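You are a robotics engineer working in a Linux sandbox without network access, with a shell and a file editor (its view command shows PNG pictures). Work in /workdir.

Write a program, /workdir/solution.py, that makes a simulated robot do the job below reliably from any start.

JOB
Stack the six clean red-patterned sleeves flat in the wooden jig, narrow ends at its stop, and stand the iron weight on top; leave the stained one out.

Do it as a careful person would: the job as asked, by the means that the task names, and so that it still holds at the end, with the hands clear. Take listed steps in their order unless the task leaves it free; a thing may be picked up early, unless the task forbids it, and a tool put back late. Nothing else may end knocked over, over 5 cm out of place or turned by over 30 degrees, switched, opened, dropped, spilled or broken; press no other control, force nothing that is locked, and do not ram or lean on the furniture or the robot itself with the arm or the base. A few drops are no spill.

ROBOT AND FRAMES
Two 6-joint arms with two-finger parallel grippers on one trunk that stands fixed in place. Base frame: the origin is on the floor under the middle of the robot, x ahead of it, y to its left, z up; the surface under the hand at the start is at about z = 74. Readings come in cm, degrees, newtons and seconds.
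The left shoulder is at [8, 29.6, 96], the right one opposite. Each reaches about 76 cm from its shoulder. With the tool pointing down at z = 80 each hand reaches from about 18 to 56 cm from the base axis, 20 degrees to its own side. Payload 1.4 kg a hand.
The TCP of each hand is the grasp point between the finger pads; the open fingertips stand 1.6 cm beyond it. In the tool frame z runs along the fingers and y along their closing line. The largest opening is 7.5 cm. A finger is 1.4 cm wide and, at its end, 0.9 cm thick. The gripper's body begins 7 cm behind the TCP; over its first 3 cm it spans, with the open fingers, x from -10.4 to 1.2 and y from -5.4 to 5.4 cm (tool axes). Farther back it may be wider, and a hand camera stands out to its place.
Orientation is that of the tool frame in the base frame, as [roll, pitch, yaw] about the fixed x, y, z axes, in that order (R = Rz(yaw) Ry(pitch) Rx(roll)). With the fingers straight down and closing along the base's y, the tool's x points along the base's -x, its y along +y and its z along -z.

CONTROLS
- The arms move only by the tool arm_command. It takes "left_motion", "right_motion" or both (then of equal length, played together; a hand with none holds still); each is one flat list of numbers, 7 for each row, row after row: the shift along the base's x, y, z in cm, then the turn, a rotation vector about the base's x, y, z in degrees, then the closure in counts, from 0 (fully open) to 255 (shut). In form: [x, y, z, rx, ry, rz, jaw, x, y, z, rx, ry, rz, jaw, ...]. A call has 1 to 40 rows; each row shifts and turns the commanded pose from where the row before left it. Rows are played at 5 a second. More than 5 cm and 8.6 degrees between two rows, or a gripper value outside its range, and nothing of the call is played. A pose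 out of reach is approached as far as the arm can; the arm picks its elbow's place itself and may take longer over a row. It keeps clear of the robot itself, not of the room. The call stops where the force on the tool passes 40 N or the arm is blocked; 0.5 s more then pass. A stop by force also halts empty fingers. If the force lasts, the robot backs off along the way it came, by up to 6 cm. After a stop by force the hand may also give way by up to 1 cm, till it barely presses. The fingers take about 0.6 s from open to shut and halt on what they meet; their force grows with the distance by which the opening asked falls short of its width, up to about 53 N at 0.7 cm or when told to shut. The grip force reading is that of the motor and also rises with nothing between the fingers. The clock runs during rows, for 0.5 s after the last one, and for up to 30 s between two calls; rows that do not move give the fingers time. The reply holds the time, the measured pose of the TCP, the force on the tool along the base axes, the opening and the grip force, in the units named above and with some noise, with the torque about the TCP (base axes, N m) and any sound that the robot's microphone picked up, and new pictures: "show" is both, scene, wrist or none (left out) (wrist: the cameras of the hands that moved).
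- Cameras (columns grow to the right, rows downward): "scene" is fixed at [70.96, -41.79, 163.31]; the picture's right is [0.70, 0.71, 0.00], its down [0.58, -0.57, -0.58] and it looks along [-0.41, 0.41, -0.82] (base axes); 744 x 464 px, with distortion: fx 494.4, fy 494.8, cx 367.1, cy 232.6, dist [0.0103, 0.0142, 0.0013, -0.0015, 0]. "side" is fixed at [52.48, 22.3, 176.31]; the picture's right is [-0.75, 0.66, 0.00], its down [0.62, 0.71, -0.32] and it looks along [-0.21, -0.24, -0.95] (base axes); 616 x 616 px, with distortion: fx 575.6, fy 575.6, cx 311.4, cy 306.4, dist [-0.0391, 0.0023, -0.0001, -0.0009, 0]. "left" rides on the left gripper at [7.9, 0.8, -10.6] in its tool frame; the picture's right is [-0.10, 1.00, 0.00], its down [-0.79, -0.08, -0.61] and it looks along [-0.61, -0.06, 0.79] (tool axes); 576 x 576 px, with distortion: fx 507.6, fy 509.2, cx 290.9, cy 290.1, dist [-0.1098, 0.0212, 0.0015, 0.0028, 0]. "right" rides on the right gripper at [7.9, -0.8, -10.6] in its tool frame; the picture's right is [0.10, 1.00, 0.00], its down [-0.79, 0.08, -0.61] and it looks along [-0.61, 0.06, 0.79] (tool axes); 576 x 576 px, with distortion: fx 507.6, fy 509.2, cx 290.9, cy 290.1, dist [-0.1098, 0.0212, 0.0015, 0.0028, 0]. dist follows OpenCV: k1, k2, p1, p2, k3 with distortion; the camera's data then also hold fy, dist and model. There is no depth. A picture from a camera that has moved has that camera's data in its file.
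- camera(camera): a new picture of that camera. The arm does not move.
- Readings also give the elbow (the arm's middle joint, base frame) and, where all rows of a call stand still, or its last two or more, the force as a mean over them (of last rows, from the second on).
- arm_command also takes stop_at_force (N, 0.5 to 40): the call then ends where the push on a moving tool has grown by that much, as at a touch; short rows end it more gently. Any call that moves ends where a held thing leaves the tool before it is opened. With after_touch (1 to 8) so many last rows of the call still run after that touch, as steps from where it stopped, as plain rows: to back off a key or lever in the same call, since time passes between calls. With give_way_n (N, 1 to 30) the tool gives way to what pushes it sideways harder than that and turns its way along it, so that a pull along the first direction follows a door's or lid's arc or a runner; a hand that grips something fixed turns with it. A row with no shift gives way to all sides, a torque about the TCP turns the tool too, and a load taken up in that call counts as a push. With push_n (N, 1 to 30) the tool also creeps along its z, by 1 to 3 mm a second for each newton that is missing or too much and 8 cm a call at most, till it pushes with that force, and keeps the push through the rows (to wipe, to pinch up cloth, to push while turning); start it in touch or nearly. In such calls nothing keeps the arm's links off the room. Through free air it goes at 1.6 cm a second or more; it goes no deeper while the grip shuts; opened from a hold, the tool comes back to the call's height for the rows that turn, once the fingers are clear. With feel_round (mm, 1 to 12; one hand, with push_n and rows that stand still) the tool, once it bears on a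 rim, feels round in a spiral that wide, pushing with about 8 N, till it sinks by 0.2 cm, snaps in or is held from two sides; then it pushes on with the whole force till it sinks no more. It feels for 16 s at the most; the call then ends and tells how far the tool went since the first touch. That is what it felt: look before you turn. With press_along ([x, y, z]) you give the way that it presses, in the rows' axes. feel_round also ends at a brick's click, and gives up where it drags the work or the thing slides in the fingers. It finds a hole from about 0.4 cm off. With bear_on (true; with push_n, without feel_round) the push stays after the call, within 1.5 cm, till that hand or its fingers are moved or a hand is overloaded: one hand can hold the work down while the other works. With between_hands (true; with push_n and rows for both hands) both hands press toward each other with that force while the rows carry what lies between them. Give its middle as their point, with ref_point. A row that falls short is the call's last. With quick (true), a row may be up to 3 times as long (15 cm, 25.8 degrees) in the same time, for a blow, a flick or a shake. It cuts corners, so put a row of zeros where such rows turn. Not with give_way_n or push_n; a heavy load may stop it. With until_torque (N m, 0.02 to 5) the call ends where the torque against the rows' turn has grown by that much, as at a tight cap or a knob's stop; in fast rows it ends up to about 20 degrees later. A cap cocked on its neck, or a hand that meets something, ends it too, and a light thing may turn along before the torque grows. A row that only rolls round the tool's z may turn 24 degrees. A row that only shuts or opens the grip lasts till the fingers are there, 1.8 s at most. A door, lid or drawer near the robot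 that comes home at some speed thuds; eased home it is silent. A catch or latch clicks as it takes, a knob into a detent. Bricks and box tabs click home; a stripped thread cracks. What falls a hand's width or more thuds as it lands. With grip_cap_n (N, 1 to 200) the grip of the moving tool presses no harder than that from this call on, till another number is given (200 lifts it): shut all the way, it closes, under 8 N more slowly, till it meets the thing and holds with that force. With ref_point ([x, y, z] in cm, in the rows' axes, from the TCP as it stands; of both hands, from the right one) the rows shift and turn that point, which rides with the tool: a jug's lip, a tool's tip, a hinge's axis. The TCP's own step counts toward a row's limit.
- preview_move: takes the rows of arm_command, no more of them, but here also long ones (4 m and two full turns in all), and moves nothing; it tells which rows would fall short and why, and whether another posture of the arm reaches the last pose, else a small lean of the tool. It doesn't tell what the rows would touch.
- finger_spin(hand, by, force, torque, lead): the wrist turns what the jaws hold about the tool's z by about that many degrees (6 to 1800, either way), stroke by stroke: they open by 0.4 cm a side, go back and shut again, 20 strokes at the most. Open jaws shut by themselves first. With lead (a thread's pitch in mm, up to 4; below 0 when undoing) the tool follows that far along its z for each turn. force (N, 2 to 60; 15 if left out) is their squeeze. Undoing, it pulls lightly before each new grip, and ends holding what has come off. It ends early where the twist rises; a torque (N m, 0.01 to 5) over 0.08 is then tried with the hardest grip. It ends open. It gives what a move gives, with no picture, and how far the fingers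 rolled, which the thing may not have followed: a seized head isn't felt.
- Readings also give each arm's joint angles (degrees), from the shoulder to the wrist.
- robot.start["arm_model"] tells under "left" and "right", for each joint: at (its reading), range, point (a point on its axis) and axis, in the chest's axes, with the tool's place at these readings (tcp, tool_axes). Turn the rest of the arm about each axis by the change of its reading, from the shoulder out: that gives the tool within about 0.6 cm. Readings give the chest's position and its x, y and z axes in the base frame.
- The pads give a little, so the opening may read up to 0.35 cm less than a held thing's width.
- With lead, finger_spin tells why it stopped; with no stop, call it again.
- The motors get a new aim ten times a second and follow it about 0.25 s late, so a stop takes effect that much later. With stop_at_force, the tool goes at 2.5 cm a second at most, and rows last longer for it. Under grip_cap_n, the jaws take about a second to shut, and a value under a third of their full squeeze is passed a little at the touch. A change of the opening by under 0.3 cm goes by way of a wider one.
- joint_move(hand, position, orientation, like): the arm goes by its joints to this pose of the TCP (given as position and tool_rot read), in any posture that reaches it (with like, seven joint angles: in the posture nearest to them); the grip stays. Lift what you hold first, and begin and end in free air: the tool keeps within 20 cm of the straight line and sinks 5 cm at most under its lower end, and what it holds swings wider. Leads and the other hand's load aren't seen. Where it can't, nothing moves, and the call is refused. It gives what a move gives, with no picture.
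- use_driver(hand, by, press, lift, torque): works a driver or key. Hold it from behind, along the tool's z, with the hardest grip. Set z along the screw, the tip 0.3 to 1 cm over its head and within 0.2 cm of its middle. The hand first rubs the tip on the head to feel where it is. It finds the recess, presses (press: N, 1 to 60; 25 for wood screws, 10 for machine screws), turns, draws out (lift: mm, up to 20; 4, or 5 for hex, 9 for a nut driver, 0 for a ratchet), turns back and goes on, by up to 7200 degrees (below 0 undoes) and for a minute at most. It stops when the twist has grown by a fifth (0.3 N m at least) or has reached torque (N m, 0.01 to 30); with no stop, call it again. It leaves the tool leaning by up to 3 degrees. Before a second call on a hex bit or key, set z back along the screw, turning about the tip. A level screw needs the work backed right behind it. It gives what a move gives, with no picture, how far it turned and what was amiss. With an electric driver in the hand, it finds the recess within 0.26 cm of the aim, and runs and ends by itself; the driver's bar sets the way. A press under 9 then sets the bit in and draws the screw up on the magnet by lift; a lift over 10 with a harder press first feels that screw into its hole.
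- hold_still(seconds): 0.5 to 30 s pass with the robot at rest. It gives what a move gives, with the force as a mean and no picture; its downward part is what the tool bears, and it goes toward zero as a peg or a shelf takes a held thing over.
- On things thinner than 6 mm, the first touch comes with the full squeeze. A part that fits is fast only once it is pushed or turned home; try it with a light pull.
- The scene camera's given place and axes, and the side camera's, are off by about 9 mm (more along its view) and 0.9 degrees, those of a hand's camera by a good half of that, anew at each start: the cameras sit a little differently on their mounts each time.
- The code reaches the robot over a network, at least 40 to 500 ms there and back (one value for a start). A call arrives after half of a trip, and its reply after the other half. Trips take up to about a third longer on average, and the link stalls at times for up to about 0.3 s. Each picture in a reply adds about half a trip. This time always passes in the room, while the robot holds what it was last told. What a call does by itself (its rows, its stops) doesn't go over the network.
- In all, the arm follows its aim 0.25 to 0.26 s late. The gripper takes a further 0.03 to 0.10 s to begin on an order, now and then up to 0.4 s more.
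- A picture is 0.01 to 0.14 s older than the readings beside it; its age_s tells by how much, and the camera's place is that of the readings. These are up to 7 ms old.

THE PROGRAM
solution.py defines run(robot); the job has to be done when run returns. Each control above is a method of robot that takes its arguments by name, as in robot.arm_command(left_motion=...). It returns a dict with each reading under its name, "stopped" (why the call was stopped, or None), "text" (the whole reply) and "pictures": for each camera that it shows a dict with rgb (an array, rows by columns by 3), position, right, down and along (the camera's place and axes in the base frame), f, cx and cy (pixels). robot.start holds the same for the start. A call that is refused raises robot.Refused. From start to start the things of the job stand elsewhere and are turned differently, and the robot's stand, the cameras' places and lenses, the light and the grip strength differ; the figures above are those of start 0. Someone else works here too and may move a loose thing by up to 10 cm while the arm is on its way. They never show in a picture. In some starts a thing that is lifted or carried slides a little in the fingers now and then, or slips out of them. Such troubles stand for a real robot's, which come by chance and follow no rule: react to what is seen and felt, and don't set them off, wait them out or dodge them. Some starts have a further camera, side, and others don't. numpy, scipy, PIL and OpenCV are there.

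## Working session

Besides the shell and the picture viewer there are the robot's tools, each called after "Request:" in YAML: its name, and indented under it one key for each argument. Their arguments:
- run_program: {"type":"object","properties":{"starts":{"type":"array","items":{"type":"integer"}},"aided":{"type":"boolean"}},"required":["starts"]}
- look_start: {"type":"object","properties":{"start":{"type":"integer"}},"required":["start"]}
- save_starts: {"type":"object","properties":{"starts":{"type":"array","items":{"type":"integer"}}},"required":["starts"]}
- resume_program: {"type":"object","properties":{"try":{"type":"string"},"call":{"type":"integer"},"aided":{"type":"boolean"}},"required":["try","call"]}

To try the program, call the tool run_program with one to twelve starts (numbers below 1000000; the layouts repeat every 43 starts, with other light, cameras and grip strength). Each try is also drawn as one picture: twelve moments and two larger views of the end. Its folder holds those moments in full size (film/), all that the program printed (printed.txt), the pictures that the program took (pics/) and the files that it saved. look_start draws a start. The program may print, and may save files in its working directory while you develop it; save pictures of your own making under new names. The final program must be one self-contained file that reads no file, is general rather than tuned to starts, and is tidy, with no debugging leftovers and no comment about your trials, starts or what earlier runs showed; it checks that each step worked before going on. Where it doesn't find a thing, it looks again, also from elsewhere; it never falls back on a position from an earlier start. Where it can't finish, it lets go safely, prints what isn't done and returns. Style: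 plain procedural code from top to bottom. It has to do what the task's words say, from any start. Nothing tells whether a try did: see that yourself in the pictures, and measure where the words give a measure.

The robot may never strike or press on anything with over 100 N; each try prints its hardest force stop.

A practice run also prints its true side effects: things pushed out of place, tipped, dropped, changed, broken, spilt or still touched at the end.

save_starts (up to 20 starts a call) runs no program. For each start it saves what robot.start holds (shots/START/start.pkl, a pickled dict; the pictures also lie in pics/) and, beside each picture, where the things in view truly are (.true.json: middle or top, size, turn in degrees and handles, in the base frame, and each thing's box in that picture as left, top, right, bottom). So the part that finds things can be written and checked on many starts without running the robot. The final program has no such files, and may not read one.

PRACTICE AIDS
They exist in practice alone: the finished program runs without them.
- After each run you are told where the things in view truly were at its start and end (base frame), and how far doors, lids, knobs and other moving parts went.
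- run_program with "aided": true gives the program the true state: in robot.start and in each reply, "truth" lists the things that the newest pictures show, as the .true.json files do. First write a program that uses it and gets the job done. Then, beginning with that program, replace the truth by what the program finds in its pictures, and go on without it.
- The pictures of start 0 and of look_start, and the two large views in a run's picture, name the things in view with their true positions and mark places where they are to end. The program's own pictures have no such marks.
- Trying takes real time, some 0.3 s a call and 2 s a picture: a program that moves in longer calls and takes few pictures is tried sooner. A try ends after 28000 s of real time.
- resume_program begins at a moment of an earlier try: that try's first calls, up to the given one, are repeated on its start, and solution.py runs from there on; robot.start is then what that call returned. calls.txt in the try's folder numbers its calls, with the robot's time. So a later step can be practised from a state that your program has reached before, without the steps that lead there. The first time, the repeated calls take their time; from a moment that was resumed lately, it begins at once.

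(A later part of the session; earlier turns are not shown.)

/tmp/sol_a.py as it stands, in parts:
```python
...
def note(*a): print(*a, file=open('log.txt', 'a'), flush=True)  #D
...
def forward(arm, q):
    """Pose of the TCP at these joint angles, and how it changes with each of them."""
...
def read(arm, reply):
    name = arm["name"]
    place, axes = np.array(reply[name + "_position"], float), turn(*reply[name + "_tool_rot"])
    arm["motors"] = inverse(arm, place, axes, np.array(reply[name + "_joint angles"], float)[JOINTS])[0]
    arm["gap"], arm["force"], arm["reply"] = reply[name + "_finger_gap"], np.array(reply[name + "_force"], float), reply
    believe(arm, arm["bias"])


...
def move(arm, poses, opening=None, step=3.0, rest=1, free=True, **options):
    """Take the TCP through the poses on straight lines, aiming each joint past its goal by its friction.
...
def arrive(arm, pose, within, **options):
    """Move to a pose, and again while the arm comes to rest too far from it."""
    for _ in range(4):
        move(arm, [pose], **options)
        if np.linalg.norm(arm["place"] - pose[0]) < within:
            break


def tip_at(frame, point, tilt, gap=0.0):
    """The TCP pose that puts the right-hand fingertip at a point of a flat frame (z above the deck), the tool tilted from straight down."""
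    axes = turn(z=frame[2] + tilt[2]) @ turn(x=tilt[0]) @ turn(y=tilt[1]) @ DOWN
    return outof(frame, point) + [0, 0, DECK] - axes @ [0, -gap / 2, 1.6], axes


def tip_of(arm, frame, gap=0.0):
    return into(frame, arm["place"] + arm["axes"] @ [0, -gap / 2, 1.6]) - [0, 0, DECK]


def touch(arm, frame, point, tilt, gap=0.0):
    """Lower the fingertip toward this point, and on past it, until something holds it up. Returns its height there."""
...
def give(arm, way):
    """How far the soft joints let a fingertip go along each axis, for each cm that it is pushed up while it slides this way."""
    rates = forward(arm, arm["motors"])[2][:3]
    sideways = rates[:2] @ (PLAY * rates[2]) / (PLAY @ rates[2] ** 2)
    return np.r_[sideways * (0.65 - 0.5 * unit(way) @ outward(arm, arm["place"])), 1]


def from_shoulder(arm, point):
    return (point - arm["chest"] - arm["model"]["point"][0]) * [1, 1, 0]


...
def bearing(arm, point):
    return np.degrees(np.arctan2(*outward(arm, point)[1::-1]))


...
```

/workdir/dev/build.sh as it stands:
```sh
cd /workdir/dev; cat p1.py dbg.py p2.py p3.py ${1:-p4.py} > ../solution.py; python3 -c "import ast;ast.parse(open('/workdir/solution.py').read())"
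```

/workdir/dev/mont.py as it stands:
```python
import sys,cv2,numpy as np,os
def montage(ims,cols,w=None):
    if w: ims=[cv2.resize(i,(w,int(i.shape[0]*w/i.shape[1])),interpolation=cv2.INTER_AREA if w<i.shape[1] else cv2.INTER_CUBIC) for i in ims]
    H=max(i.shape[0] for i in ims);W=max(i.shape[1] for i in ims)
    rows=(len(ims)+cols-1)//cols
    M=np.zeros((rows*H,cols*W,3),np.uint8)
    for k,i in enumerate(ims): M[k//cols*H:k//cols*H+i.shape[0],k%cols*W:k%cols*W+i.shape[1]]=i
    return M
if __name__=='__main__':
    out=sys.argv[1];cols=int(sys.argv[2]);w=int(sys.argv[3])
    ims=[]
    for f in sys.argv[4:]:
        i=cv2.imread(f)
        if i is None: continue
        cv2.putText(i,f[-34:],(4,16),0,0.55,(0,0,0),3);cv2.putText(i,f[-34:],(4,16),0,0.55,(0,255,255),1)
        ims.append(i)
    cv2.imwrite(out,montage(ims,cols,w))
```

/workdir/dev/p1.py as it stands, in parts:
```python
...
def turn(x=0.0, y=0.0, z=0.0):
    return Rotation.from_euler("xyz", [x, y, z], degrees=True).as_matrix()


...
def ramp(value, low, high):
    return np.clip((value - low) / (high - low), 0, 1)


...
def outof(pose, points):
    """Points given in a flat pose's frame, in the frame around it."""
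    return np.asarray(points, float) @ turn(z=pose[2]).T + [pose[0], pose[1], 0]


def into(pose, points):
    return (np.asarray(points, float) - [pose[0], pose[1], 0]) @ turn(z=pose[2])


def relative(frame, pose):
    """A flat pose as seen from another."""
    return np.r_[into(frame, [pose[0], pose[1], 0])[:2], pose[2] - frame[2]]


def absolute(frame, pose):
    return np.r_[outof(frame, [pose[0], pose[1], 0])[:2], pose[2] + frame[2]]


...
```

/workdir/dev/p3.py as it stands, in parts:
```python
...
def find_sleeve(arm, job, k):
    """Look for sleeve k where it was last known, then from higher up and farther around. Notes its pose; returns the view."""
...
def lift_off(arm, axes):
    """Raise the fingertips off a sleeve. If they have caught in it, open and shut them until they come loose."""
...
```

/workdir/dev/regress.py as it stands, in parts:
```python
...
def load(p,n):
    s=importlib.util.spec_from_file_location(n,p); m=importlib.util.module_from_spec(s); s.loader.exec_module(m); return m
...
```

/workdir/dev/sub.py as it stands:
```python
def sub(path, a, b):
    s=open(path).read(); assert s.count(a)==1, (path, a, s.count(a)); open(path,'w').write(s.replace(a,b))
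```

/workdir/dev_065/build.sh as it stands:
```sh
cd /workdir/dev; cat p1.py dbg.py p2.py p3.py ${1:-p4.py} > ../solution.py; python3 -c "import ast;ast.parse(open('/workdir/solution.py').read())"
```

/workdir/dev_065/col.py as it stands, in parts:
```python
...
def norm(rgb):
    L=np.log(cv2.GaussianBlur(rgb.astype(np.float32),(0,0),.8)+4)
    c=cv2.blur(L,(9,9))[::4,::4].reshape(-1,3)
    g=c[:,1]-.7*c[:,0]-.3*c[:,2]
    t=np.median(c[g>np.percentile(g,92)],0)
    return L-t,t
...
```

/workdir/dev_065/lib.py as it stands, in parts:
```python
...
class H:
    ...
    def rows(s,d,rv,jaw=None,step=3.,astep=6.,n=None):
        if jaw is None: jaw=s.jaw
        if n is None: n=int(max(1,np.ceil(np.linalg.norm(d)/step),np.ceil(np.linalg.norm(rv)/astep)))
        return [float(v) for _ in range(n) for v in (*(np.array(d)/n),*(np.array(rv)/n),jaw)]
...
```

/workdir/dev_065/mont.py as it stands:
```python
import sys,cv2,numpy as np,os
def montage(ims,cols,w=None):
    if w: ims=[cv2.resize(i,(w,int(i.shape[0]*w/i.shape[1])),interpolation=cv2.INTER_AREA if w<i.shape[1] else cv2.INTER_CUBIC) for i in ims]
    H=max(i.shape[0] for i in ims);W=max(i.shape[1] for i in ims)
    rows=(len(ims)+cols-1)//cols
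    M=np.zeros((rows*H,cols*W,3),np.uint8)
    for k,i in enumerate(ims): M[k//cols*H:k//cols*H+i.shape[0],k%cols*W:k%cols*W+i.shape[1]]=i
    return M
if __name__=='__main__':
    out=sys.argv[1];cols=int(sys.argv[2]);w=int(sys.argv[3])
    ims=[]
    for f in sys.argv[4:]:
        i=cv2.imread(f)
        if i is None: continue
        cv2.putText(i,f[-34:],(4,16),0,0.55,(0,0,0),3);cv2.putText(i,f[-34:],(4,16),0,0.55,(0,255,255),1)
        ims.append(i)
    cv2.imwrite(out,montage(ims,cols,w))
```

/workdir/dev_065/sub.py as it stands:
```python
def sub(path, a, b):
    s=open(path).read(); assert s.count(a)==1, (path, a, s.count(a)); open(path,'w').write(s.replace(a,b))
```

View /workdir/dev/a.png

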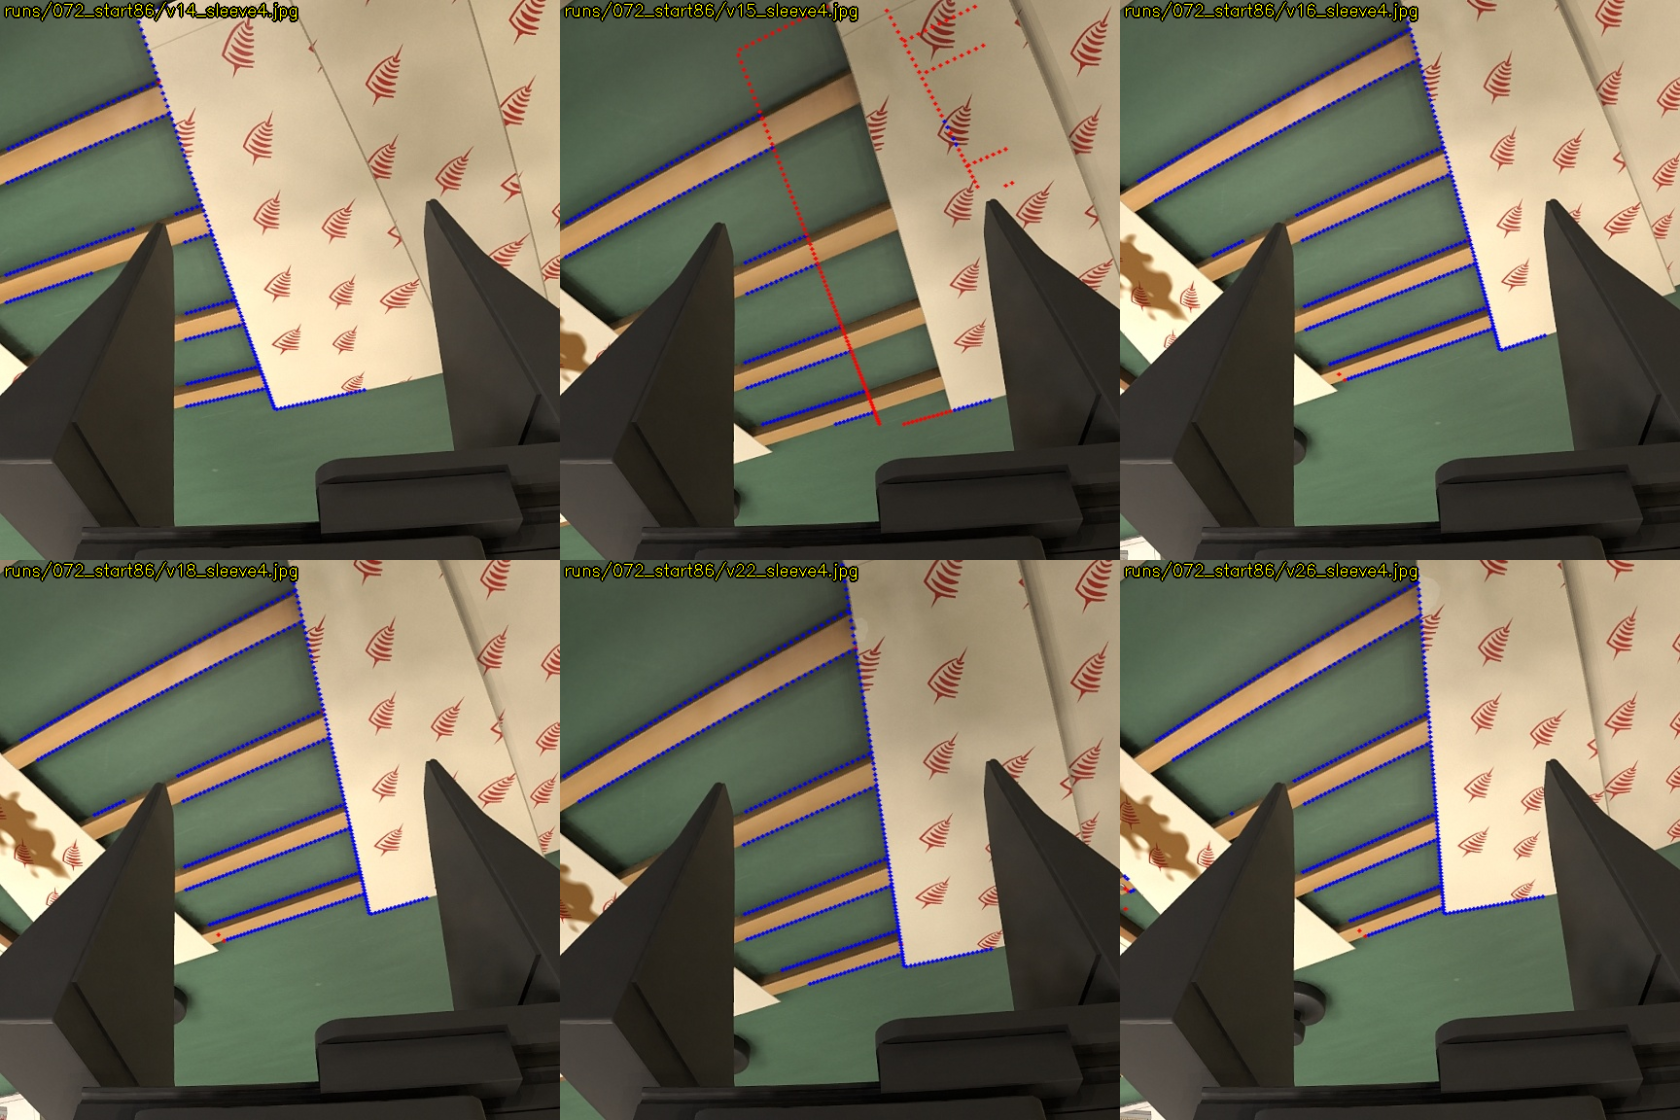

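```bash
cd /workdir; grep -nE " 15[2-9]\.[0-9] s| 16[0-9]\.[0-9] s| 17[0-4]\.[0-9] s" runs/072_start86/calls.txt; awk '/SLEEVE 4/{p=1} p' runs/072_start86/log.txt | grep -m3 dump; ls dev/p4_* dev/*.py | tr '\n' ' '; cat dev/snags.py
```

```text
83:83 152.3 s arm_command
84:84 154.3 s arm_command
85:85 156.3 s arm_command
86:86 158.2 s arm_command
87:87 159.4 s arm_command
88:88 160.8 s arm_command
89:89 162.1 s arm_command
90:90 163.9 s arm_command
91:91 165.1 s arm_command
92:92 166.7 s arm_command
93:93 168.3 s arm_command
94:94 170.2 s arm_command
95:95 173.5 s arm_command
   dump 19
   dump 20
   dump 21
dev/ba.py dev/cam.py dev/cand.py dev/col.py dev/comp.py dev/core.py dev/crop.py dev/dbg.py dev/diag.py dev/dragstat.py dev/e1.py dev/exp.py dev/firstlook.py dev/firstlook2.py dev/g1.py dev/kin.py dev/laystat.py dev/lib.py dev/mat.py dev/mont.py dev/motion.py dev/o.py dev/onelook.py dev/p1.py dev/p2.py dev/p2_033.py dev/p3.py dev/p3_033.py dev/p4.py dev/p4_033.py dev/p4_033.py dev/p4_probe.py dev/p4_probe.py dev/r2.py dev/r3.py dev/reach.py dev/refit.py dev/regress.py dev/sag.py dev/scoopstat.py dev/snags.py dev/sol_054.py dev/stiff.py dev/sub.py dev/t1.py dev/t2.py dev/t3.py dev/t4.py dev/t5.py dev/t6.py dev/t7.py dev/t8.py dev/t_anchor.py dev/t_anchor2.py dev/t_drag.py dev/t_drag0.py dev/t_snag.py dev/t_tuck.py dev/t_weight.py dev/t_x.py dev/tops.py dev/tops2.py dev/trk.py dev/v2.py dev/wfit.py dev/wt2.py dev/x.py dev/zoom.py import re,glob,numpy as np,sys
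def nums(s): return [float(v) for v in re.findall(r'-?\d+\.?\d*(?:e[-+]?\d+)?', s)]
rows=[]
for f in sorted(glob.glob('runs/0*/log.txt')):
    if int(f[5:8])<int(sys.argv[1]): continue
    L=open(f).read().replace('np.float64','').split('\n')
    i=0
    while i<len(L):
        if L[i].startswith('   drag'):
            j=i+1; touchF=None; F=[]; lastF=None; arm=None; lift=None
            while j<len(L) and (L[j].startswith('  mv') or 'touch' in L[j] or 'short' in L[j] or 'RESYNC' in L[j]):
                if L[j].startswith('  mv'):
                    arm=L[j].split()[1]; lastF=nums(L[j].split('F')[1].split('gap')[0])
                    if F and lift is None and not (j+1<len(L) and ('short' in L[j+1] or 'RESYNC' in L[j+1])): lift=lastF
                elif 'touch' in L[j]: touchF=lastF
                elif 'short' in L[j]: F.append(lastF)
                j+=1
            if F and touchF:
                F=np.array(F); rows.append((f[5:-8],arm,touchF[2],F[:,2].max(),np.hypot(F[:,0],F[:,1]).max(),lift[2] if lift else 0,' '.join(L[i].split())))
            i=j
        else: i+=1
print(len(rows))
for a in 'lr':
    r=np.array([x[2:6] for x in rows if x[1]==a]); print(a,len(r),'touch',np.percentile(r[:,0],[5,50,90,99]),'Fz',np.percentile(r[:,1],[5,50,90,99]),'Fxy',np.percentile(r[:,2],[5,50,90,99]))
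for x in rows:
    if x[4]>10 or x[5]<-9: print(x[0],x[1],'touch %.1f Fz %.1f Fxy %.1f lift %.1f'%x[2:6],x[6][:80])
```

```bash
cd /workdir; cat > dev/p4_snag.py <<'E'


def trial(arm, job, k, rail=11.0, dy=-1.5, press=1.2, dhead=0, lean=8, opening=0, way=-3.0, dx=0.35):
    jig = job["jig"]
    find_sleeve(arm, job, k)
    s = relative(jig, job["row"][k]); start = job["row"][k]
    crossing = s[1] + (rail - s[0]) * np.tan(np.radians(s[2]))
    point = into(s, (rail + dx, crossing + dy, 0))
    goal = start + [0, way, 0]
    w = outof(goal, point) - outof(start, point); midway = outof(start, point) + w / 2
    heading = -max(-bearing(arm, midway), 75 * ramp(midway[0], 36.5, 26.5)) - start[2] + dhead
    press0 = press
    press *= min(1, np.linalg.norm(from_shoulder(arm, midway)) / 39) ** 1.5
    tilt = (0, -lean, heading)
    x, y, z = np.add(point, [0, 0, 0]) + turn(z=heading) @ turn(y=-lean) @ [0.2, 0, 0]
    at = lambda pose, p: (tip_at(pose, p, tilt))
    move(arm, [at(start, (x, y, z + 5))], opening, rest=0)
    arrive(arm, at(start, (x, y, z + arm["level"] + 1.4)), 0.5)
    arm["level"] = touch(arm, start, (x, y, z + arm["level"] - min(0.7, press)), tilt) - z
    f0 = arm["force"]
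    z += arm["level"]
    ahead = -press * give(arm, w)
    x, y = tip_of(arm, start)[:2]; p0 = arm["place"]
    place, axes = at(goal, (x, y, z))
    move(arm, [(place + ahead, axes)], step=1.2, free=False)
    f1, moved = arm["force"], arm["place"] - p0
    low = arm["place"]
    move(arm, [(low + [0, 0, 3], axes)], step=2, rest=2, free=False)
    note('TRIAL', dict(rail=rail, dy=dy, press=press0, dhead=dhead, lean=lean, opening=opening, dx=dx), 'sleeve', s, 'pt', point[:2], 'lvl %.2f' % arm["level"], 'F0', f0, 'moved', moved, 'F', f1, 'lift %.1f' % (arm["place"][2] - low[2]), arm["force"][2])
    lift_off(arm, axes)
    job["row"][k] = start + np.r_[moved[:2], 0]
    return np.linalg.norm(moved[:2]) > 1.5


def run(robot):
    import pickle
    left, job = pickle.load(open('/workdir/runs/072_start86/d19.pkl', 'rb'))
    left["robot"] = robot
    read(left, robot.start)
    left["aim"] = forward(left, left["motors"])[:2]
    way = -3.0
    for options in TRIALS:
        if trial(left, job, 4, way=way, **options):
            way = -way


TRIALS = [{}, dict(press=0.7), dict(press=0.4), {}, dict(dy=0), dict(dy=1.5), dict(dy=-2.5), {}, dict(rail=18.0), dict(dhead=-45), dict(lean=20), dict(opening=1.5), dict(dx=-0.3), dict(dx=0.8), {}]
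E
sh dev/build.sh p4_snag.py
```

```text
(no output)
```

Request:
resume_program:
  try: "072_start86"
  call: 85

```text
start 86: the program ran to its end; ended at 309 s after 106 calls; force stops 0; side effects: none; picture: runs/073_start86/film.png
truly, at the start (base frame, cm): red-patterned sleeve middle [38.4, 39.2, 75.0]; red-patterned sleeve middle [38.7, 31.9, 75.0]; red-patterned sleeve middle [39.0, 25.1, 75.0]; red-patterned sleeve middle [38.4, 17.9, 75.0]; red-patterned sleeve middle [39.0, 3.9, 75.0]; red-patterned sleeve middle [38.4, -3.2, 75.0]; round iron weight middle [55.5, -6.6, 76.3], turned -180.0 degrees; red locking key middle [28.5, -37.0, 75.0], turned -83.0 degrees; red locking key middle [36.5, -37.0, 75.0], turned -98.0 degrees; steel printing frame middle [31.0, -54.5, 74.9], turned -90.0 degrees; spit picture block middle [47.8, -41.5, 75.2], turned -2.0 degrees; letter r block middle [47.8, -48.0, 75.2], turned -96.0 degrees; letter a block middle [47.8, -35.0, 75.2], turned -87.0 degrees; stained red-patterned sleeve middle [38.7, 11.1, 75.0]; letter o block middle [55.5, -40.6, 75.2], turned -85.0 degrees; letter a block middle [55.5, -46.1, 75.2], turned 88.0 degrees
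truly, at the end (base frame, cm): red-patterned sleeve middle [38.5, 39.4, 75.0]; red-patterned sleeve middle [39.1, 32.8, 75.0]; red-patterned sleeve middle [43.5, 21.6, 74.9]; red-patterned sleeve middle [38.6, -20.0, 75.4]; red-patterned sleeve middle [38.5, -19.8, 75.3]; red-patterned sleeve middle [38.4, -19.2, 75.2]; round iron weight middle [55.5, -6.6, 76.3], turned -180.0 degrees; red locking key middle [28.5, -37.0, 75.0], turned -83.0 degrees; red locking key middle [36.5, -37.0, 75.0], turned -98.0 degrees; letter a block middle [47.8, -35.0, 75.2], turned -87.0 degrees; spit picture block middle [47.8, -41.5, 75.2], turned -2.0 degrees; stained red-patterned sleeve middle [37.2, -3.5, 75.0]; steel printing frame middle [31.0, -54.5, 74.9], turned -90.0 degrees; letter r block middle [47.8, -48.0, 75.2], turned -96.0 degrees; letter m block middle [55.5, -35.0, 75.2], turned -94.0 degrees; letter o block middle [55.5, -40.6, 75.2], turned -85.0 degrees
```

```bash
cd /workdir; grep -E "TRIAL|HOOK" runs/073_start86/log.txt | sed "s/'//g; s/  */ /g" | cut -c1-260
```

```text
TRIAL {rail: 11.0, dy: -1.5, press: 1.2, dhead: 0, lean: 8, opening: 0, dx: 0.35} sleeve [ 0.35 43.5 0.22] pt [11. -1.5] lvl 0.40 F0 [-0.8 -0.6 10.7] moved [ 0.15 -2.06 0.01] F [-5.2 5.6 9.9] lift 2.8 -2.4
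TRIAL {rail: 11.0, dy: -1.5, press: 0.7, dhead: 0, lean: 8, opening: 0, dx: 0.35} sleeve [ 0.49 41.74 0.45] pt [10.85 -1.5 ] lvl 0.48 F0 [ 1.2 -0.3 6.8] moved [ 0.19 2.69 -0.01] F [ 4.8 -2.7 1.2] lift 2.7 -2.6
TRIAL {rail: 11.0, dy: -1.5, press: 0.4, dhead: 0, lean: 8, opening: 0, dx: 0.35} sleeve [ 0.67 44.66 -2.05] pt [10.74 -1.49] lvl 0.45 F0 [-1.3 -0.5 9.4] moved [ 0.07 -2.59 0.04] F [-3.3 3. 5.6] lift 2.7 -2.3
TRIAL {rail: 11.0, dy: -1.5, press: 1.2, dhead: 0, lean: 8, opening: 0, dx: 0.35} sleeve [ 0.76 42.35 -2.49] pt [10.66 -1.48] lvl 0.46 F0 [-0.9 1.4 8.2] moved [ 0.15 2.28 -0.01] F [ 3.6 -3.3 4.7] lift 2.8 -2.8
TRIAL {rail: 11.0, dy: 0, press: 1.2, dhead: 0, lean: 8, opening: 0, dx: 0.35} sleeve [ 0.88 44.76 -3.89] pt [10.49 0.02] lvl 0.37 F0 [1.1 1.9 7.7] moved [-0.14 -1.99 0.01] F [-4.4 4.7 10.2] lift 2.7 -2.0
TRIAL {rail: 11.0, dy: 1.5, press: 1.2, dhead: 0, lean: 8, opening: 0, dx: 0.35} sleeve [ 0.75 42.64 -3.54] pt [10.53 1.52] lvl 0.40 F0 [-0.6 1.9 9.7] moved [ 0.2 2.3 -0.01] F [ 4.2 -3.6 6.7] lift 3.2 -3.3
TRIAL {rail: 11.0, dy: -2.5, press: 1.2, dhead: 0, lean: 8, opening: 0, dx: 0.35} sleeve [ 0.94 44.74 -3.32] pt [10.57 -2.48] lvl 0.44 F0 [-2.8 1.1 9.4] moved [ 0.38 -2.57 0.04] F [-3.9 4.2 8.7] lift 2.9 -3.2
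TRIAL {rail: 11.0, dy: -1.5, press: 1.2, dhead: 0, lean: 8, opening: 0, dx: 0.35} sleeve [ 1.48 42.45 -3.56] pt [ 9.98 -1.48] lvl 0.44 F0 [-0.9 -0.3 9.3] moved [ 0.15 2.28 -0.03] F [ 2.5 -3.7 4.7] lift 2.9 -3.3
TRIAL {rail: 18.0, dy: -1.5, press: 1.2, dhead: 0, lean: 8, opening: 0, dx: 0.35} sleeve [ 1.61 44.76 -4.02] pt [16.88 -1.47] lvl 0.67 F0 [0.6 0.5 8.9] moved [-0.07 -2.52 0. ] F [-5.2 4.2 7.9] lift 3.0 -2.1
TRIAL {rail: 11.0, dy: -1.5, press: 1.2, dhead: -45, lean: 8, opening: 0, dx: 0.35} sleeve [ 1.6 42.42 -3.71] pt [ 9.86 -1.47] lvl 0.43 F0 [ 1.1 -1.2 6.8] moved [ 0.19 2.45 -0.05] F [ 3.8 -3.3 5.2] lift 3.2 -2.2
TRIAL {rail: 11.0, dy: -1.5, press: 1.2, dhead: 0, lean: 20, opening: 0, dx: 0.35} sleeve [ 1.78 44.89 -4.23] pt [ 9.71 -1.47] lvl 0.39 F0 [-0.8 2.2 9.5] moved [ 0.84 -3.2 -0.31] F [-3.2 2.9 3.2] lift 3.2 -3.5
TRIAL {rail: 11.0, dy: -1.5, press: 1.2, dhead: 0, lean: 8, opening: 1.5, dx: 0.35} sleeve [ 2.96 41.15 -0.26] pt [ 8.4 -1.5] lvl 0.52 F0 [ 0.4 -0.3 10.6] moved [0.3 2.29 0. ] F [ 3. -4. 5.6] lift 3.3 -1.5
TRIAL {rail: 11.0, dy: -1.5, press: 1.2, dhead: 0, lean: 8, opening: 0, dx: -0.3} sleeve [ 3.21 43.31 -0.88] pt [ 7.51 -1.5 ] lvl 0.41 F0 [-0.6 -1.5 9. ] moved [ 0.51 -2.71 0.04] F [-4.5 3.8 8.2] lift 3.3 -2.8
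TRIAL {rail: 11.0, dy: -1.5, press: 1.2, dhead: 0, lean: 8, opening: 0, dx: 0.8} sleeve [ 3.69 40.85 0.46] pt [ 8.1 -1.51] lvl 0.55 F0 [0.4 0.1 8.7] moved [ 0.26 2.22 -0.05] F [ 3.6 -3.6 6.2] lift 3.1 -1.9
TRIAL {rail: 11.0, dy: -1.5, press: 1.2, dhead: 0, lean: 8, opening: 0, dx: 0.35} sleeve [ 3.32 43.09 -2.09] pt [ 8.09 -1.49] lvl 0.18 F0 [ 0.6 -0.9 7. ] moved [ 0.64 -2.93 0.03] F [-4. 3.6 5.8] lift 3.2 -2.1
```

```bash
cd /workdir; python3 - <<'E'
import sys; sys.path.insert(0,'dev')
from sub import sub
sub('dev/p4_snag.py','d19.pkl','d21.pkl')
sub('dev/p4_snag.py','''    way = -3.0
    for options in TRIALS:
        if trial(left, job, 4, way=way, **options):
            way = -way
''','''    job["row"][4] = absolute(job["jig"], (0.65, 44.2, -0.85))
    note('start', left["place"], left["gap"])
    for options in TRIALS:
        trial(left, job, 4, **options)
''')
s=open('dev/p4_snag.py').read()
s=s[:s.index('TRIALS = ')]+'TRIALS = [{}, dict(press=0.4), dict(dy=1.5), dict(rail=18.0), dict(rail=4.0), dict(way=3), {}]\n'
open('dev/p4_snag.py','w').write(s)
E
sh dev/build.sh p4_snag.py
```

```text
(no output)
```

Request:
resume_program:
  try: "072_start86"
  call: 95
  aided: true

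```text
start 86: the program ran to its end; ended at 251 s after 55 calls; force stops 0; side effects: none; picture: runs/074_start86/film.png
truly, at the start (base frame, cm): red-patterned sleeve middle [38.4, 39.2, 75.0]; red-patterned sleeve middle [38.7, 31.9, 75.0]; red-patterned sleeve middle [39.0, 25.1, 75.0]; red-patterned sleeve middle [38.4, 17.9, 75.0]; red-patterned sleeve middle [39.0, 3.9, 75.0]; red-patterned sleeve middle [38.4, -3.2, 75.0]; round iron weight middle [55.5, -6.6, 76.3], turned -180.0 degrees; red locking key middle [28.5, -37.0, 75.0], turned -83.0 degrees; red locking key middle [36.5, -37.0, 75.0], turned -98.0 degrees; steel printing frame middle [31.0, -54.5, 74.9], turned -90.0 degrees; spit picture block middle [47.8, -41.5, 75.2], turned -2.0 degrees; letter r block middle [47.8, -48.0, 75.2], turned -96.0 degrees; letter a block middle [47.8, -35.0, 75.2], turned -87.0 degrees; stained red-patterned sleeve middle [38.7, 11.1, 75.0]; letter o block middle [55.5, -40.6, 75.2], turned -85.0 degrees; letter a block middle [55.5, -46.1, 75.2], turned 88.0 degrees
truly, at the end (base frame, cm): red-patterned sleeve middle [38.4, 39.1, 75.0]; red-patterned sleeve middle [38.8, 31.7, 75.0]; red-patterned sleeve middle [40.1, 10.6, 75.0]; red-patterned sleeve middle [38.6, -20.0, 75.4]; red-patterned sleeve middle [38.5, -19.8, 75.3]; red-patterned sleeve middle [38.4, -19.2, 75.2]; round iron weight middle [55.5, -6.6, 76.3], turned -180.0 degrees; stained red-patterned sleeve middle [37.2, -3.5, 75.0]; red locking key middle [28.5, -37.0, 75.0], turned -83.0 degrees; red locking key middle [36.5, -37.0, 75.0], turned -98.0 degrees; letter a block middle [47.8, -35.0, 75.2], turned -87.0 degrees; spit picture block middle [47.8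, -41.5, 75.2], turned -2.0 degrees; steel printing frame middle [31.0, -54.5, 74.9], turned -90.0 degrees; letter r block middle [47.8, -48.0, 75.2], turned -96.0 degrees; letter m block middle [55.5, -35.0, 75.2], turned -94.0 degrees; letter o block middle [55.5, -40.6, 75.2], turned -85.0 degrees
```

```bash
cd /workdir; grep -E "TRIAL|HOOK|start" runs/074_start86/log.txt | sed "s/'//g; s/  */ /g" | cut -c1-260
```

```text
start [29.79 19.97 91.56] 7.5
TRIAL {rail: 11.0, dy: -1.5, press: 1.2, dhead: 0, lean: 8, opening: 0, dx: 0.35} sleeve [ 0.33 40.35 0.27] pt [11.01 -1.5 ] lvl 0.46 F0 [-2.3 -0.7 8.3] moved [ 0.24 -3.02 0.04] F [-4.4 4.5 7.5] lift 3.7 -1.7
TRIAL {rail: 11.0, dy: -1.5, press: 0.4, dhead: 0, lean: 8, opening: 0, dx: 0.35} sleeve [ 0.69 37.97 0.02] pt [10.66 -1.5 ] lvl 0.47 F0 [1.3 0.7 5.3] moved [ 0.06 -3.15 0.06] F [-5.3 3.8 2.8] lift 3.5 -2.0
TRIAL {rail: 11.0, dy: 1.5, press: 1.2, dhead: 0, lean: 8, opening: 0, dx: 0.35} sleeve [ 0.51 34.97 6.32] pt [11.06 1.45] lvl 0.39 F0 [-0.6 -1.1 10. ] moved [ 0.12 -2.16 0.03] F [-2.2 3.5 9.8] lift 3.5 -2.2
TRIAL {rail: 18.0, dy: -1.5, press: 1.2, dhead: 0, lean: 8, opening: 0, dx: 0.35} sleeve [ 0.8 32.84 6.52] pt [17.49 -1.53] lvl 0.63 F0 [0.9 0.2 8.1] moved [ 0.17 -2.16 0.04] F [-6.2 5.2 7.4] lift 3.1 -2.1
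TRIAL {rail: 4.0, dy: -1.5, press: 1.2, dhead: 0, lean: 8, opening: 0, dx: 0.35} sleeve [ 0.93 30.82 6.77] pt [ 3.26 -1.53] lvl 0.24 F0 [0. 0.2 6.8] moved [-0. -2.07 0.06] F [-4. 6.7 9.7] lift 3.6 -2.9
TRIAL {rail: 11.0, dy: -1.5, press: 1.2, dhead: 0, lean: 8, opening: 0, dx: 0.35} sleeve [ 1.04 28.99 5.36] pt [10.21 -1.53] lvl 0.39 F0 [-2.1 1. 8.4] moved [ 0.02 2.49 -0.03] F [ 4. -3.8 2. ] lift 3.2 -2.8
TRIAL {rail: 11.0, dy: -1.5, press: 1.2, dhead: 0, lean: 8, opening: 0, dx: 0.35} sleeve [ 1.06 31.38 4.88] pt [10.19 -1.52] lvl 0.43 F0 [-0.7 1.9 7.6] moved [ 0.26 -2.64 0.04] F [-4.3 6.7 8. ] lift 3.1 -2.5
```

```bash
cd /workdir; cat > dev/snags2.py <<'E'
import re,glob,numpy as np,sys
def nums(s): return [float(v) for v in re.findall(r'-?\d+\.?\d*(?:e[-+]?\d+)?', s)]
tot=0
for f in sorted(glob.glob('runs/0*/log.txt')):
    L=open(f).read().replace('np.float64','').split('\n')
    i=0; rows=[]; sl=''
    while i<len(L):
        if L[i].startswith('   sleeve'): sl=' '.join(L[i].split(']')[0].split())
        if L[i].startswith('   drag'):
            j=i+1; touchF=None; F=[]; lastF=None; arm=None; lift=None; S=[]; T=None; err=None; stop=''
            while j<len(L) and (L[j].startswith('  mv') or 'touch' in L[j] or 'short' in L[j] or 'RESYNC' in L[j]):
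                if L[j].startswith('  mv'):
                    arm=L[j].split()[1]; lastF=nums(L[j].split('F')[1].split('gap')[0]); err=nums(L[j].split('err')[1].split('F')[0])
                    if 'stopped' in L[j]: stop='STOP'
                    if F and lift is None and not (j+1<len(L) and ('short' in L[j+1] or 'RESYNC' in L[j+1])): lift=lastF+[err[2]]
                elif 'touch' in L[j]: touchF=lastF; T=nums(L[j])
                elif 'short' in L[j]: F.append(lastF); S.append(round(np.hypot(*nums(L[j])[:2]),1))
                j+=1
            if F and touchF:
                F=np.array(F); bad=np.hypot(F[:,0],F[:,1]).max()>14 or stop or (lift and lift[2]<-8)
                rows.append((bad,'%s %s touch %.1f at %s Fz %s Fxy %s short %s lift %s %s | %s | %s'%(f[5:-8],arm,touchF[2],T[:3],F[:,2].round().astype(int),np.hypot(F[:,0],F[:,1]).round().astype(int),np.array(S),lift[2:] if lift else 0,stop,' '.join(L[i].split())[5:62],sl[7:])))
            i=j
        else: i+=1
    tot+=len(rows)
    for k,(bad,t) in enumerate(rows):
        if bad: print('*',t)
        elif k and rows[k-1][0]: print(' ',t)
print(tot)
E
python3 dev/snags2.py | cut -c1-250
```

```text
* 054_start15 l touch 7.9 at [-0.04, -4.81, -0.76] Fz [15  7 13 10] Fxy [ 6 10 17 14] short [0.6 2.  3.2 1.4] lift [-2.7, 0.05]  | [ -1.67 -3.77 -12.85] [17.03 -1.52 0. ] (0, -8, (-12.3532 | 5 [ 1.41 41.71 12.85
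  054_start15 l touch 8.3 at [-0.56, -0.06, -0.5] Fz [13 12  3  3] Fxy [5 5 4 4] short [0.9 1.1 2.8 0.7] lift [-4.2, 1.28]  | [ -1.48 -2.94 -12.81] [17.03 -1.52 0. ] (0, -8, (-13.0100 | 5 [ 1.4 39.99 12.81
* 054_start15 l touch 3.7 at [-0.72, -6.53, -1.73] Fz [12  8  8  2] Fxy [14 10 19 16] short [0.8 1.6 3.4 2.2] lift [1.9, -0.37]  | [ -1.45 2.91 -49.01] [22.55 -5.58 0. ] (0, -8, (-48.51406 | 6 [-1.2 36.85 49.01
  054_start15 l touch 6.9 at [-4.41, -3.68, -0.68] Fz [13  3  3  2] Fxy [6 1 7 5] short [2.3 2.5 2.4 1.6] lift [-1.9, 1.09]  | [ -1.58 3.02 -49.78] [22.52 -5.75 0. ] (0, -8, (-49.27989 | 6 [-1.06 36.5 49.78
* 054_start8 l touch 18.1 at [-0.38, 0.04, 0.03] Fz [19  3 14 16] Fxy [ 6 17  8 11] short [1.  1.  2.5 2.4] lift [-1.7, -0.52] STOP | [ 0.07 -6.86 -0.26] [11.84 -1.5 0. ] (0, -8, (-22.7012911 | 6 [-0.9 44.28 0.26
  054_start8 l touch 18.3 at [-0.11, -0.1, 0.06] Fz [17 16 15 16] Fxy [ 9  9 10 10] short [1.3 0.9 1.3 1.1] lift [-1.0, -0.57]  | [ 0.78 -9.16 2.18] [15.23 -1.5 0. ] (0, -8, (-31.39910788 | 6 [-4.41 39.69 -2.18
* 065_start51 l touch 16.6 at [-0.28, -0.09, -0.13] Fz [ 8 13 12] Fxy [5 6 9] short [1.5 0.7 0.7] lift [-33.0, -3.83] STOP | [-0.58 -9.12 -0.44] [11.53 -1.5 0. ] (0, -8, (-36.8078115 | 6 [-0.28 58.07 0.44
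  065_start51 l touch 19.7 at [-0.32, 0.11, 0.05] Fz [15 12 14] Fxy [5 6 8] short [1.6 0.2 0.3] lift [-2.9, -0.17]  | [-0.08 -9.69 -0.43] [11.78 -1.5 0. ] (0, -8, (-36.8012544 | 6 [-0.78 49.99 0.43
* 065_start51 r touch 15.0 at [-1.72, -1.03, -0.03] Fz [-1  4 14 13] Fxy [38  9 20 27] short [0.7 1.2 1.2 1.3] lift 0 STOP | [-0.95 0. 0. ] (7, 0, 0) (0, -8, (55.0)) | 6 [-0.61 29.82 -0.17
* 065_start58 l touch 14.4 at [-0.17, 0.01, -0.31] Fz [14 14 12 15] Fxy [ 4  5 16  4] short [1.1 0.8 1.2 0.8] lift [-4.3, -0.77]  | [ 0.16 -7.08 -1.01] [11.9 -1.5 0. ] (0, -8, (-41.31082058 | 5 [-1.06 44.9 1.01
* 065_start58 l touch 17.5 at [0.42, -0.13, -0.07] Fz [14 14  2] Fxy [ 5 19  7] short [1.1 2.4 4.9] lift [-27.6, -3.56] STOP | [ 0.46 -7.23 1.21] [12.01 -1.5 0. ] (0, -8, (-38.71485548 | 5 [-1.14 37.73 -1.21
* 070_start72 l touch 6.6 at [-0.01, -0.04, -0.21] Fz [6] Fxy [27] short [1.4] lift [-12.5, -2.62]  | [-0.28 -7.37 0.34] [11.65 -1.5 0. ] (0, -8, (-55.55338670 | 2 [-0.48 23.37 -0.34
  070_start72 l touch 7.5 at [-0.07, 0.07, -0.26] Fz [7 6 5] Fxy [ 8  9 10] short [0.4 0.2 0.2] lift [-2.4, -0.49]  | [-0.28 -7.48 0.7 ] [11.64 -1.5 0. ] (0, -8, (-55.18299692 | 2 [-0.45 23.48 -0.7
* 072_start86 l touch 10.4 at [-0.33, 0.04, 0.44] Fz [11 10] Fxy [10 23] short [1.3 3.7] lift [-15.1, -2.8]  | [-0.66 -6.63 0.41] [10.81 -1.5 0. ] (0, -8, (-19.34010016 | 4 [ 0.55 43.65 -0.41
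* 072_start86 l touch 7.4 at [0.75, -0.15, 0.56] Fz [ 5 10] Fxy [ 9 24] short [1.1 3.5] lift [-8.0, -1.54]  | [-0.62 -6.97 0.85] [10.72 -1.5 0. ] (0, -8, (-18.28306333 | 4 [ 0.65 44.22 -0.85
* 072_start86 l touch 8.8 at [0.18, -0.16, 0.55] Fz [ 9 10] Fxy [ 3 25] short [1.  3.4] lift [-4.1, -0.59]  | [-0.4 -7.41 3.08] [10.68 -1.5 0. ] (0, -8, (-16.257971159 | 4 [ 0.76 44.51 -3.08
* 072_start86 l touch 7.9 at [0.35, -0.12, 0.54] Fz [ 9 10] Fxy [ 5 25] short [1.1 3.4] lift [-1.8, 0.24]  | [-0.17 -7.68 5.35] [10.67 -1.49 0. ] (0, -8, (-14.6454588 | 4 [ 0.86 44.46 -5.35
* 072_start86 l touch 6.3 at [0.15, -0.02, 0.37] Fz [10 10] Fxy [ 3 21] short [1.  3.2] lift [-3.0, -0.22]  | [ 0.07 -7.79 7.95] [10.71 -1.49 0. ] (0, -8, (-13.3001817 | 4 [ 0.94 44. -7.95
* 072_start86 l touch 8.2 at [-0.1, 0.11, 0.32] Fz [12  9] Fxy [ 6 20] short [1. 3.] lift [-2.2, 0.18]  | [ 0.27 -7.89 10.21] [10.73 -1.48 0. ] (0, -8, (-12.050868 | 4 [ 1.06 43.64 -10.21
* 072_start86 l touch 11.1 at [0.12, 0.04, 0.46] Fz [12 10] Fxy [ 5 20] short [1.  3.1] lift [-2.1, -0.36]  | [ 0.56 -8.49 12.32] [10.71 -1.47 0. ] (0, -8, (-9.5821692 | 4 [ 1.2 44.33 -12.32
* 072_start86 l touch 8.1 at [-0.04, 0.01, 0.46] Fz [11  8] Fxy [ 4 22] short [1.  3.1] lift [-2.9, -0.26]  | [ 0.82 -8.78 14.5 ] [10.76 -1.45 0. ] (0, -8, (-7.8489494 | 4 [ 1.3 44.4 -14.5
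* 072_start86 l touch 7.9 at [0.1, 0.04, 0.46] Fz [9 8] Fxy [12 34] short [1.9 5. ] lift [-1.4, -0.24]  | [ 2.49 -13.79 16.66] [10.8 -1.44 0. ] (0, -8, (-10.140828 | 4 [ 1.41 44.43 -16.66
* 072_start86 l touch 8.3 at [0.09, 0.03, 0.42] Fz [8 0] Fxy [10  1] short [1.9 6. ] lift [-3.1, -0.15] STOP | [ 3.52 -14.57 20.92] [10.87 -1.4 0. ] (0, -8, (-5.6798820 | 4 [ 1.7 45.37 -20.92
684
```

```bash
cd /workdir; grep -v dump runs/072_start55/log.txt | awk '/SLEEVE 5/{p=1} /SLEEVE 6/{p=0} p' | awk '/shut/{q=1} q' | grep -v " seen" | cut -c1-200; ls runs/072_start55 | grep -E "check|stop" | tr '\n' ' '
```

```text
   shut 15.38 [15.57 -2.17  1.95] 0.16
  mv r t 261.6 err [0.26 0.15 0.62] [ 0.55 -1.58 -0.07] F [ 2.5  2.5 -2.1] gap 0.16 
  mv r t 263.0 err [ 0.53 -0.02 -0.06] [-0.39 -0.08 -1.32] F [-4.4  0.2  1.4] gap 0.16 
  mv r t 264.4 err [ 0.46 -0.18 -0.26] [-0.95  0.02 -1.76] F [-4.8  1.8  2.3] gap 0.16 
  mv r t 266.1 err [ 0.29 -0.37 -0.19] [-0.81  0.19 -0.42] F [-4.2  4.3  1.5] gap 0.16 
  mv r t 268.7 err [ 0.1  -0.04  0.07] [ 0.34 -0.48 -0.11] F [ 1.9 -4.2 -3.5] gap 0.16 
  mv r t 270.2 err [0.01 0.06 0.05] [ 0.24 -0.14 -0.29] F [ 1.9 -5.  -4. ] gap 0.16 
  mv r t 274.3 err [ 0.09 -0.14  0.25] [-0.72 -0.05  0.31] F [ 0.8  1.1 -2.6] gap 1.97 
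   cam [0. 0. 0.] [ 0.35 -0.1   0.03  0.39  0.77  0.73] 99 0.86
  mv r t 276.8 err [-0.02 -0.    0.08] [-0.06 -0.57  0.01] F [ 2.7 -3.3 -1. ] gap 7.48 
   cam [0. 0. 0.] [ 0.06 -0.51  0.48  0.15  0.99  0.19] 377 0.87
   faults [0.01 0.01 0.01 0.  ] [0.85 0.95 1.05 1.05 0.95 0.75 0.65 0.45 0.35]
   drag [-0.95  0.    0.  ] (7, 0, 0) (0, -8, np.float64(71.85609768009849))
  mv r t 280.6 err [-0.12  0.31  0.04] [ 0.52  0.78 -0.48] F [ 5.   1.6 -1.2] gap 0.0 
  mv r t 281.9 err [ 0.09 -0.14  0.09] [-0.4   0.62  0.24] F [-0.9  1.6  3.6] gap 0.0 
  mv r t 283.3 err [-0.15  0.13 -0.02] [ 0.15  0.27 -0.07] F [-0.3 -1.7  4.9] gap 0.0 
   touch [-0.16  0.13  0.11] 0.12783462019201308
  mv r t 284.4 err [-0.08 -0.07  0.46] [-0.08  0.23 -0.29] F [-4.5  1.7 14.4] gap 0.0 
   touch [-0.09 -0.07  0.09] -0.3721653798079869
  mv r t 285.7 err [1.21 0.31 0.27] [ 0.2  -2.52 -0.06] F [ 4.5 -0.1  1.7] gap 0.0 
     short [-0.73 -0.14  0.  ] [ 4.5 -0.1  1.7]
  mv r t 286.9 err [0.95 0.24 0.32] [ 0.59 -2.22  0.01] F [5.7 0.4 1.4] gap 0.0 
     short [ 0.04  0.03 -0.  ] [5.7 0.4 1.4]
  mv r t 288.0 err [ 0.79  0.43 -0.03] [ 1.25 -2.1  -0.04] F [-0.5  1.2 -2.6] gap 0.0 
  mv r t 292.2 err [ 0.12 -0.02 -0.34] [-0.38 -0.52 -0.11] F [-0.3  0.   3. ] gap 7.5 
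   cam [0. 0. 0.] [-0.06  0.14  0.03 -0.22 -0.03  0.32] 342 0.83
   cam [-0.3  0.3  0. ] [-0.06  0.14  0.03 -0.22 -0.03  0.31] 342 0.83
   cam [-0.5  0.   0. ] [-0.06  0.14  0.03 -0.23 -0.03  0.31] 342 0.83
   faults [0.02 0.   0.01 0.  ] [0.75 0.85 0.95 1.05 0.85 0.65 0.55 0.35 0.25]
   drag [-1.  0.  0.] (7, 0, 0) (0, -8, np.float64(72.79359768009849))
  mv r t 296.8 err [-0.19  0.35 -0.16] [ 0.81  0.53 -0.74] F [ 5.2  1.3 -1.3] gap 0.0 
  mv r t 298.0 err [-0.05 -0.05  0.01] [-0.04 -0.17  0.  ] F [-0.2  2.   2.6] gap 0.0 
  mv r t 299.5 err [-0.13  0.06  0.71] [0.04 0.12 0.15] F [-4.   0.  17.5] gap 0.0 
   touch [-0.14  0.06  0.1 ] -0.6098245003273177
  mv r t 300.7 err [1.33 0.17 0.34] [-0.15 -2.69  0.34] F [ 4.8 -1.1  2.3] gap 0.0 
     short [-0.85 -0.01 -0.  ] [ 4.8 -1.1  2.3]
  mv r t 302.0 err [1.46 0.26 0.35] [ 0.13 -2.86  0.43] F [ 5.5 -0.7  1.1] gap 0.0 
     short [-0.39 -0.09 -0.  ] [ 5.5 -0.7  1.1]
  mv r t 303.2 err [1.46 0.38 0.34] [ 0.15 -2.86  0.43] F [6.7 0.2 1.1] gap 0.0 
     short [-0.11 -0.15 -0.  ] [6.7 0.2 1.1]
  mv r t 304.3 err [ 1.    0.73 -0.13] [ 1.38 -2.06  0.31] F [-0.4  2.6 -2.6] gap 0.0 
  mv r t 308.6 err [ 0.15 -0.12 -0.15] [ 0.05 -0.78 -0.06] F [-0.3  0.   1.7] gap 7.51 
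   cam [0. 0. 0.] [ 0.02 -0.01 -0.02 -0.04 -0.08  0.  ] 349 0.85
   cam [0. 0. 0.] [ 0.02 -0.01 -0.02 -0.04 -0.08  0.  ] 349 0.85
   cam [0. 0. 0.] [ 0.02 -0.01 -0.02 -0.04 -0.08  0.  ] 349 0.85
   faults [0.01 0.02 0.01 0.  ] [0.95 1.05 1.05 1.15 1.25 0.95 0.75 0.55 0.35]
   drag [-1.35  0.    0.  ] (7, 0, 0) (0, -8, np.float64(72.6060976800985))
  mv r t 313.1 err [-0.04  0.34 -0.02] [ 1.05  0.48 -0.83] F [ 3.9  2.2 -1.1] gap 0.0 
  mv r t 314.4 err [-0.06  0.13 -0.19] [0.16 0.01 0.04] F [-1.3  0.   2.7] gap 0.0 
  mv r t 315.6 err [0.02 0.01 0.7 ] [ 0.06  0.03 -0.06] F [-3.5  0.6 13.8] gap 0.0 
   touch [0.02 0.01 0.1 ] -0.601866837582915
  mv r t 316.9 err [1.46 0.31 0.37] [ 0.08 -2.73  0.25] F [5.5 0.1 0.5] gap 0.0 
     short [-0.98 -0.15 -0.  ] [5.5 0.1 0.5]
  mv r t 318.1 err [1.13 0.36 0.35] [ 0.4  -2.39  0.31] F [5.3 0.6 0.4] gap 0.0 
     short [ 0.04 -0.09 -0.  ] [5.3 0.6 0.4]
  mv r t 319.1 err [ 0.8   0.4  -0.02] [ 0.86 -1.8   0.12] F [-0.2  0.2 -2.5] gap 0.0 
  mv r t 323.3 err [ 0.22 -0.06  0.06] [-0.45 -0.67  0.02] F [0.7 0.8 2.4] gap 7.52 
   cam [0. 0. 0.] [-0.    0.01  0.01  0.07  0.07  0.06] 348 0.84
   cam [0. 0. 0.] [-0.    0.01  0.01  0.07  0.07  0.06] 348 0.84
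   cam [0. 0. 0.] [-0.    0.    0.01  0.07  0.07  0.06] 348 0.84
   faults [0.02 0.   0.01 0.  ] [0.95 0.95 1.05 1.15 1.05 0.85 0.65 0.45 0.35]
  mv r t 326.3 err [ 0.14  0.01 -0.02] [-0.14 -0.47  0.32] F [-3.8  1.8  1.5] gap 7.52 
   cam [0. 0. 0.] [-0.29  0.01 -0.12 -0.73 -0.9  -0.64] 665 0.95
   on stop 0.0
v02_check.jpg v03_stop.jpg v05_check.jpg v06_stop.jpg v12_check.jpg v13_stop.jpg v16_check.jpg v17_stop.jpg v24_check.jpg v25_check.jpg v26_check.jpg v27_check.jpg v28_stop.jpg v34_check.jpg v35_stop.jpg 
```

```bash
cd /workdir; R=runs/072_start55; python3 dev/mont.py dev/a.png 3 576 $R/v24_check.jpg $R/v27_check.jpg $R/v28_stop.jpg $R/v34_check.jpg $R/v35_stop.jpg $(ls $R/v*weight.jpg | tail -1); grep -v dump runs/072_start55/log.txt | awk '/SLEEVE 5/{p=1} /SLEEVE 6/{p=0} p' | grep -E "sleeve|slid" | cut -c1-200; ls $R/film
```

```text
   sleeve 5 [ 0.05 51.17 -0.96] [ 0.08  0.01 -0.09 -0.57  0.14 -0.26] 206 [1.   1.01] blot 0.0
   sleeve 5 [-0.68 41.84 12.46] [ 0.06  0.01 -0.01 -0.43  0.19 -0.19] 296 [0.99 1.  ] blot 0.0
   sleeve 5 [-0.44 38.25 -1.39] [ 0.07  0.02  0.07 -0.17  0.36 -0.05] 309 [0.98 1.  ] blot 0.0
   sleeve 5 [-0.97 31.25 -2.67] [0.1  0.1  0.15 0.15 0.65 0.07] 212 [1.01 1.01] blot 0.0
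   sleeve 5 [-0.9  30.65 -3.46] [-0.    0.01 -0.03 -0.04 -0.08 -0.05] 361 [0.99 1.  ] blot 0.0
   slid [-0.06 -1.12  0.17]
   slid [ 0.15 -0.33  0.4 ]
   slid [-0.09  0.26  0.22]
   slid [-0.02  1.53  0.2 ]
00_0s.png
01_19s.png
02_56s.png
03_83s.png
04_107s.png
05_136s.png
06_192s.png
07_242s.png
08_302s.png
09_374s.png
10_473s.png
11_513s.png
```

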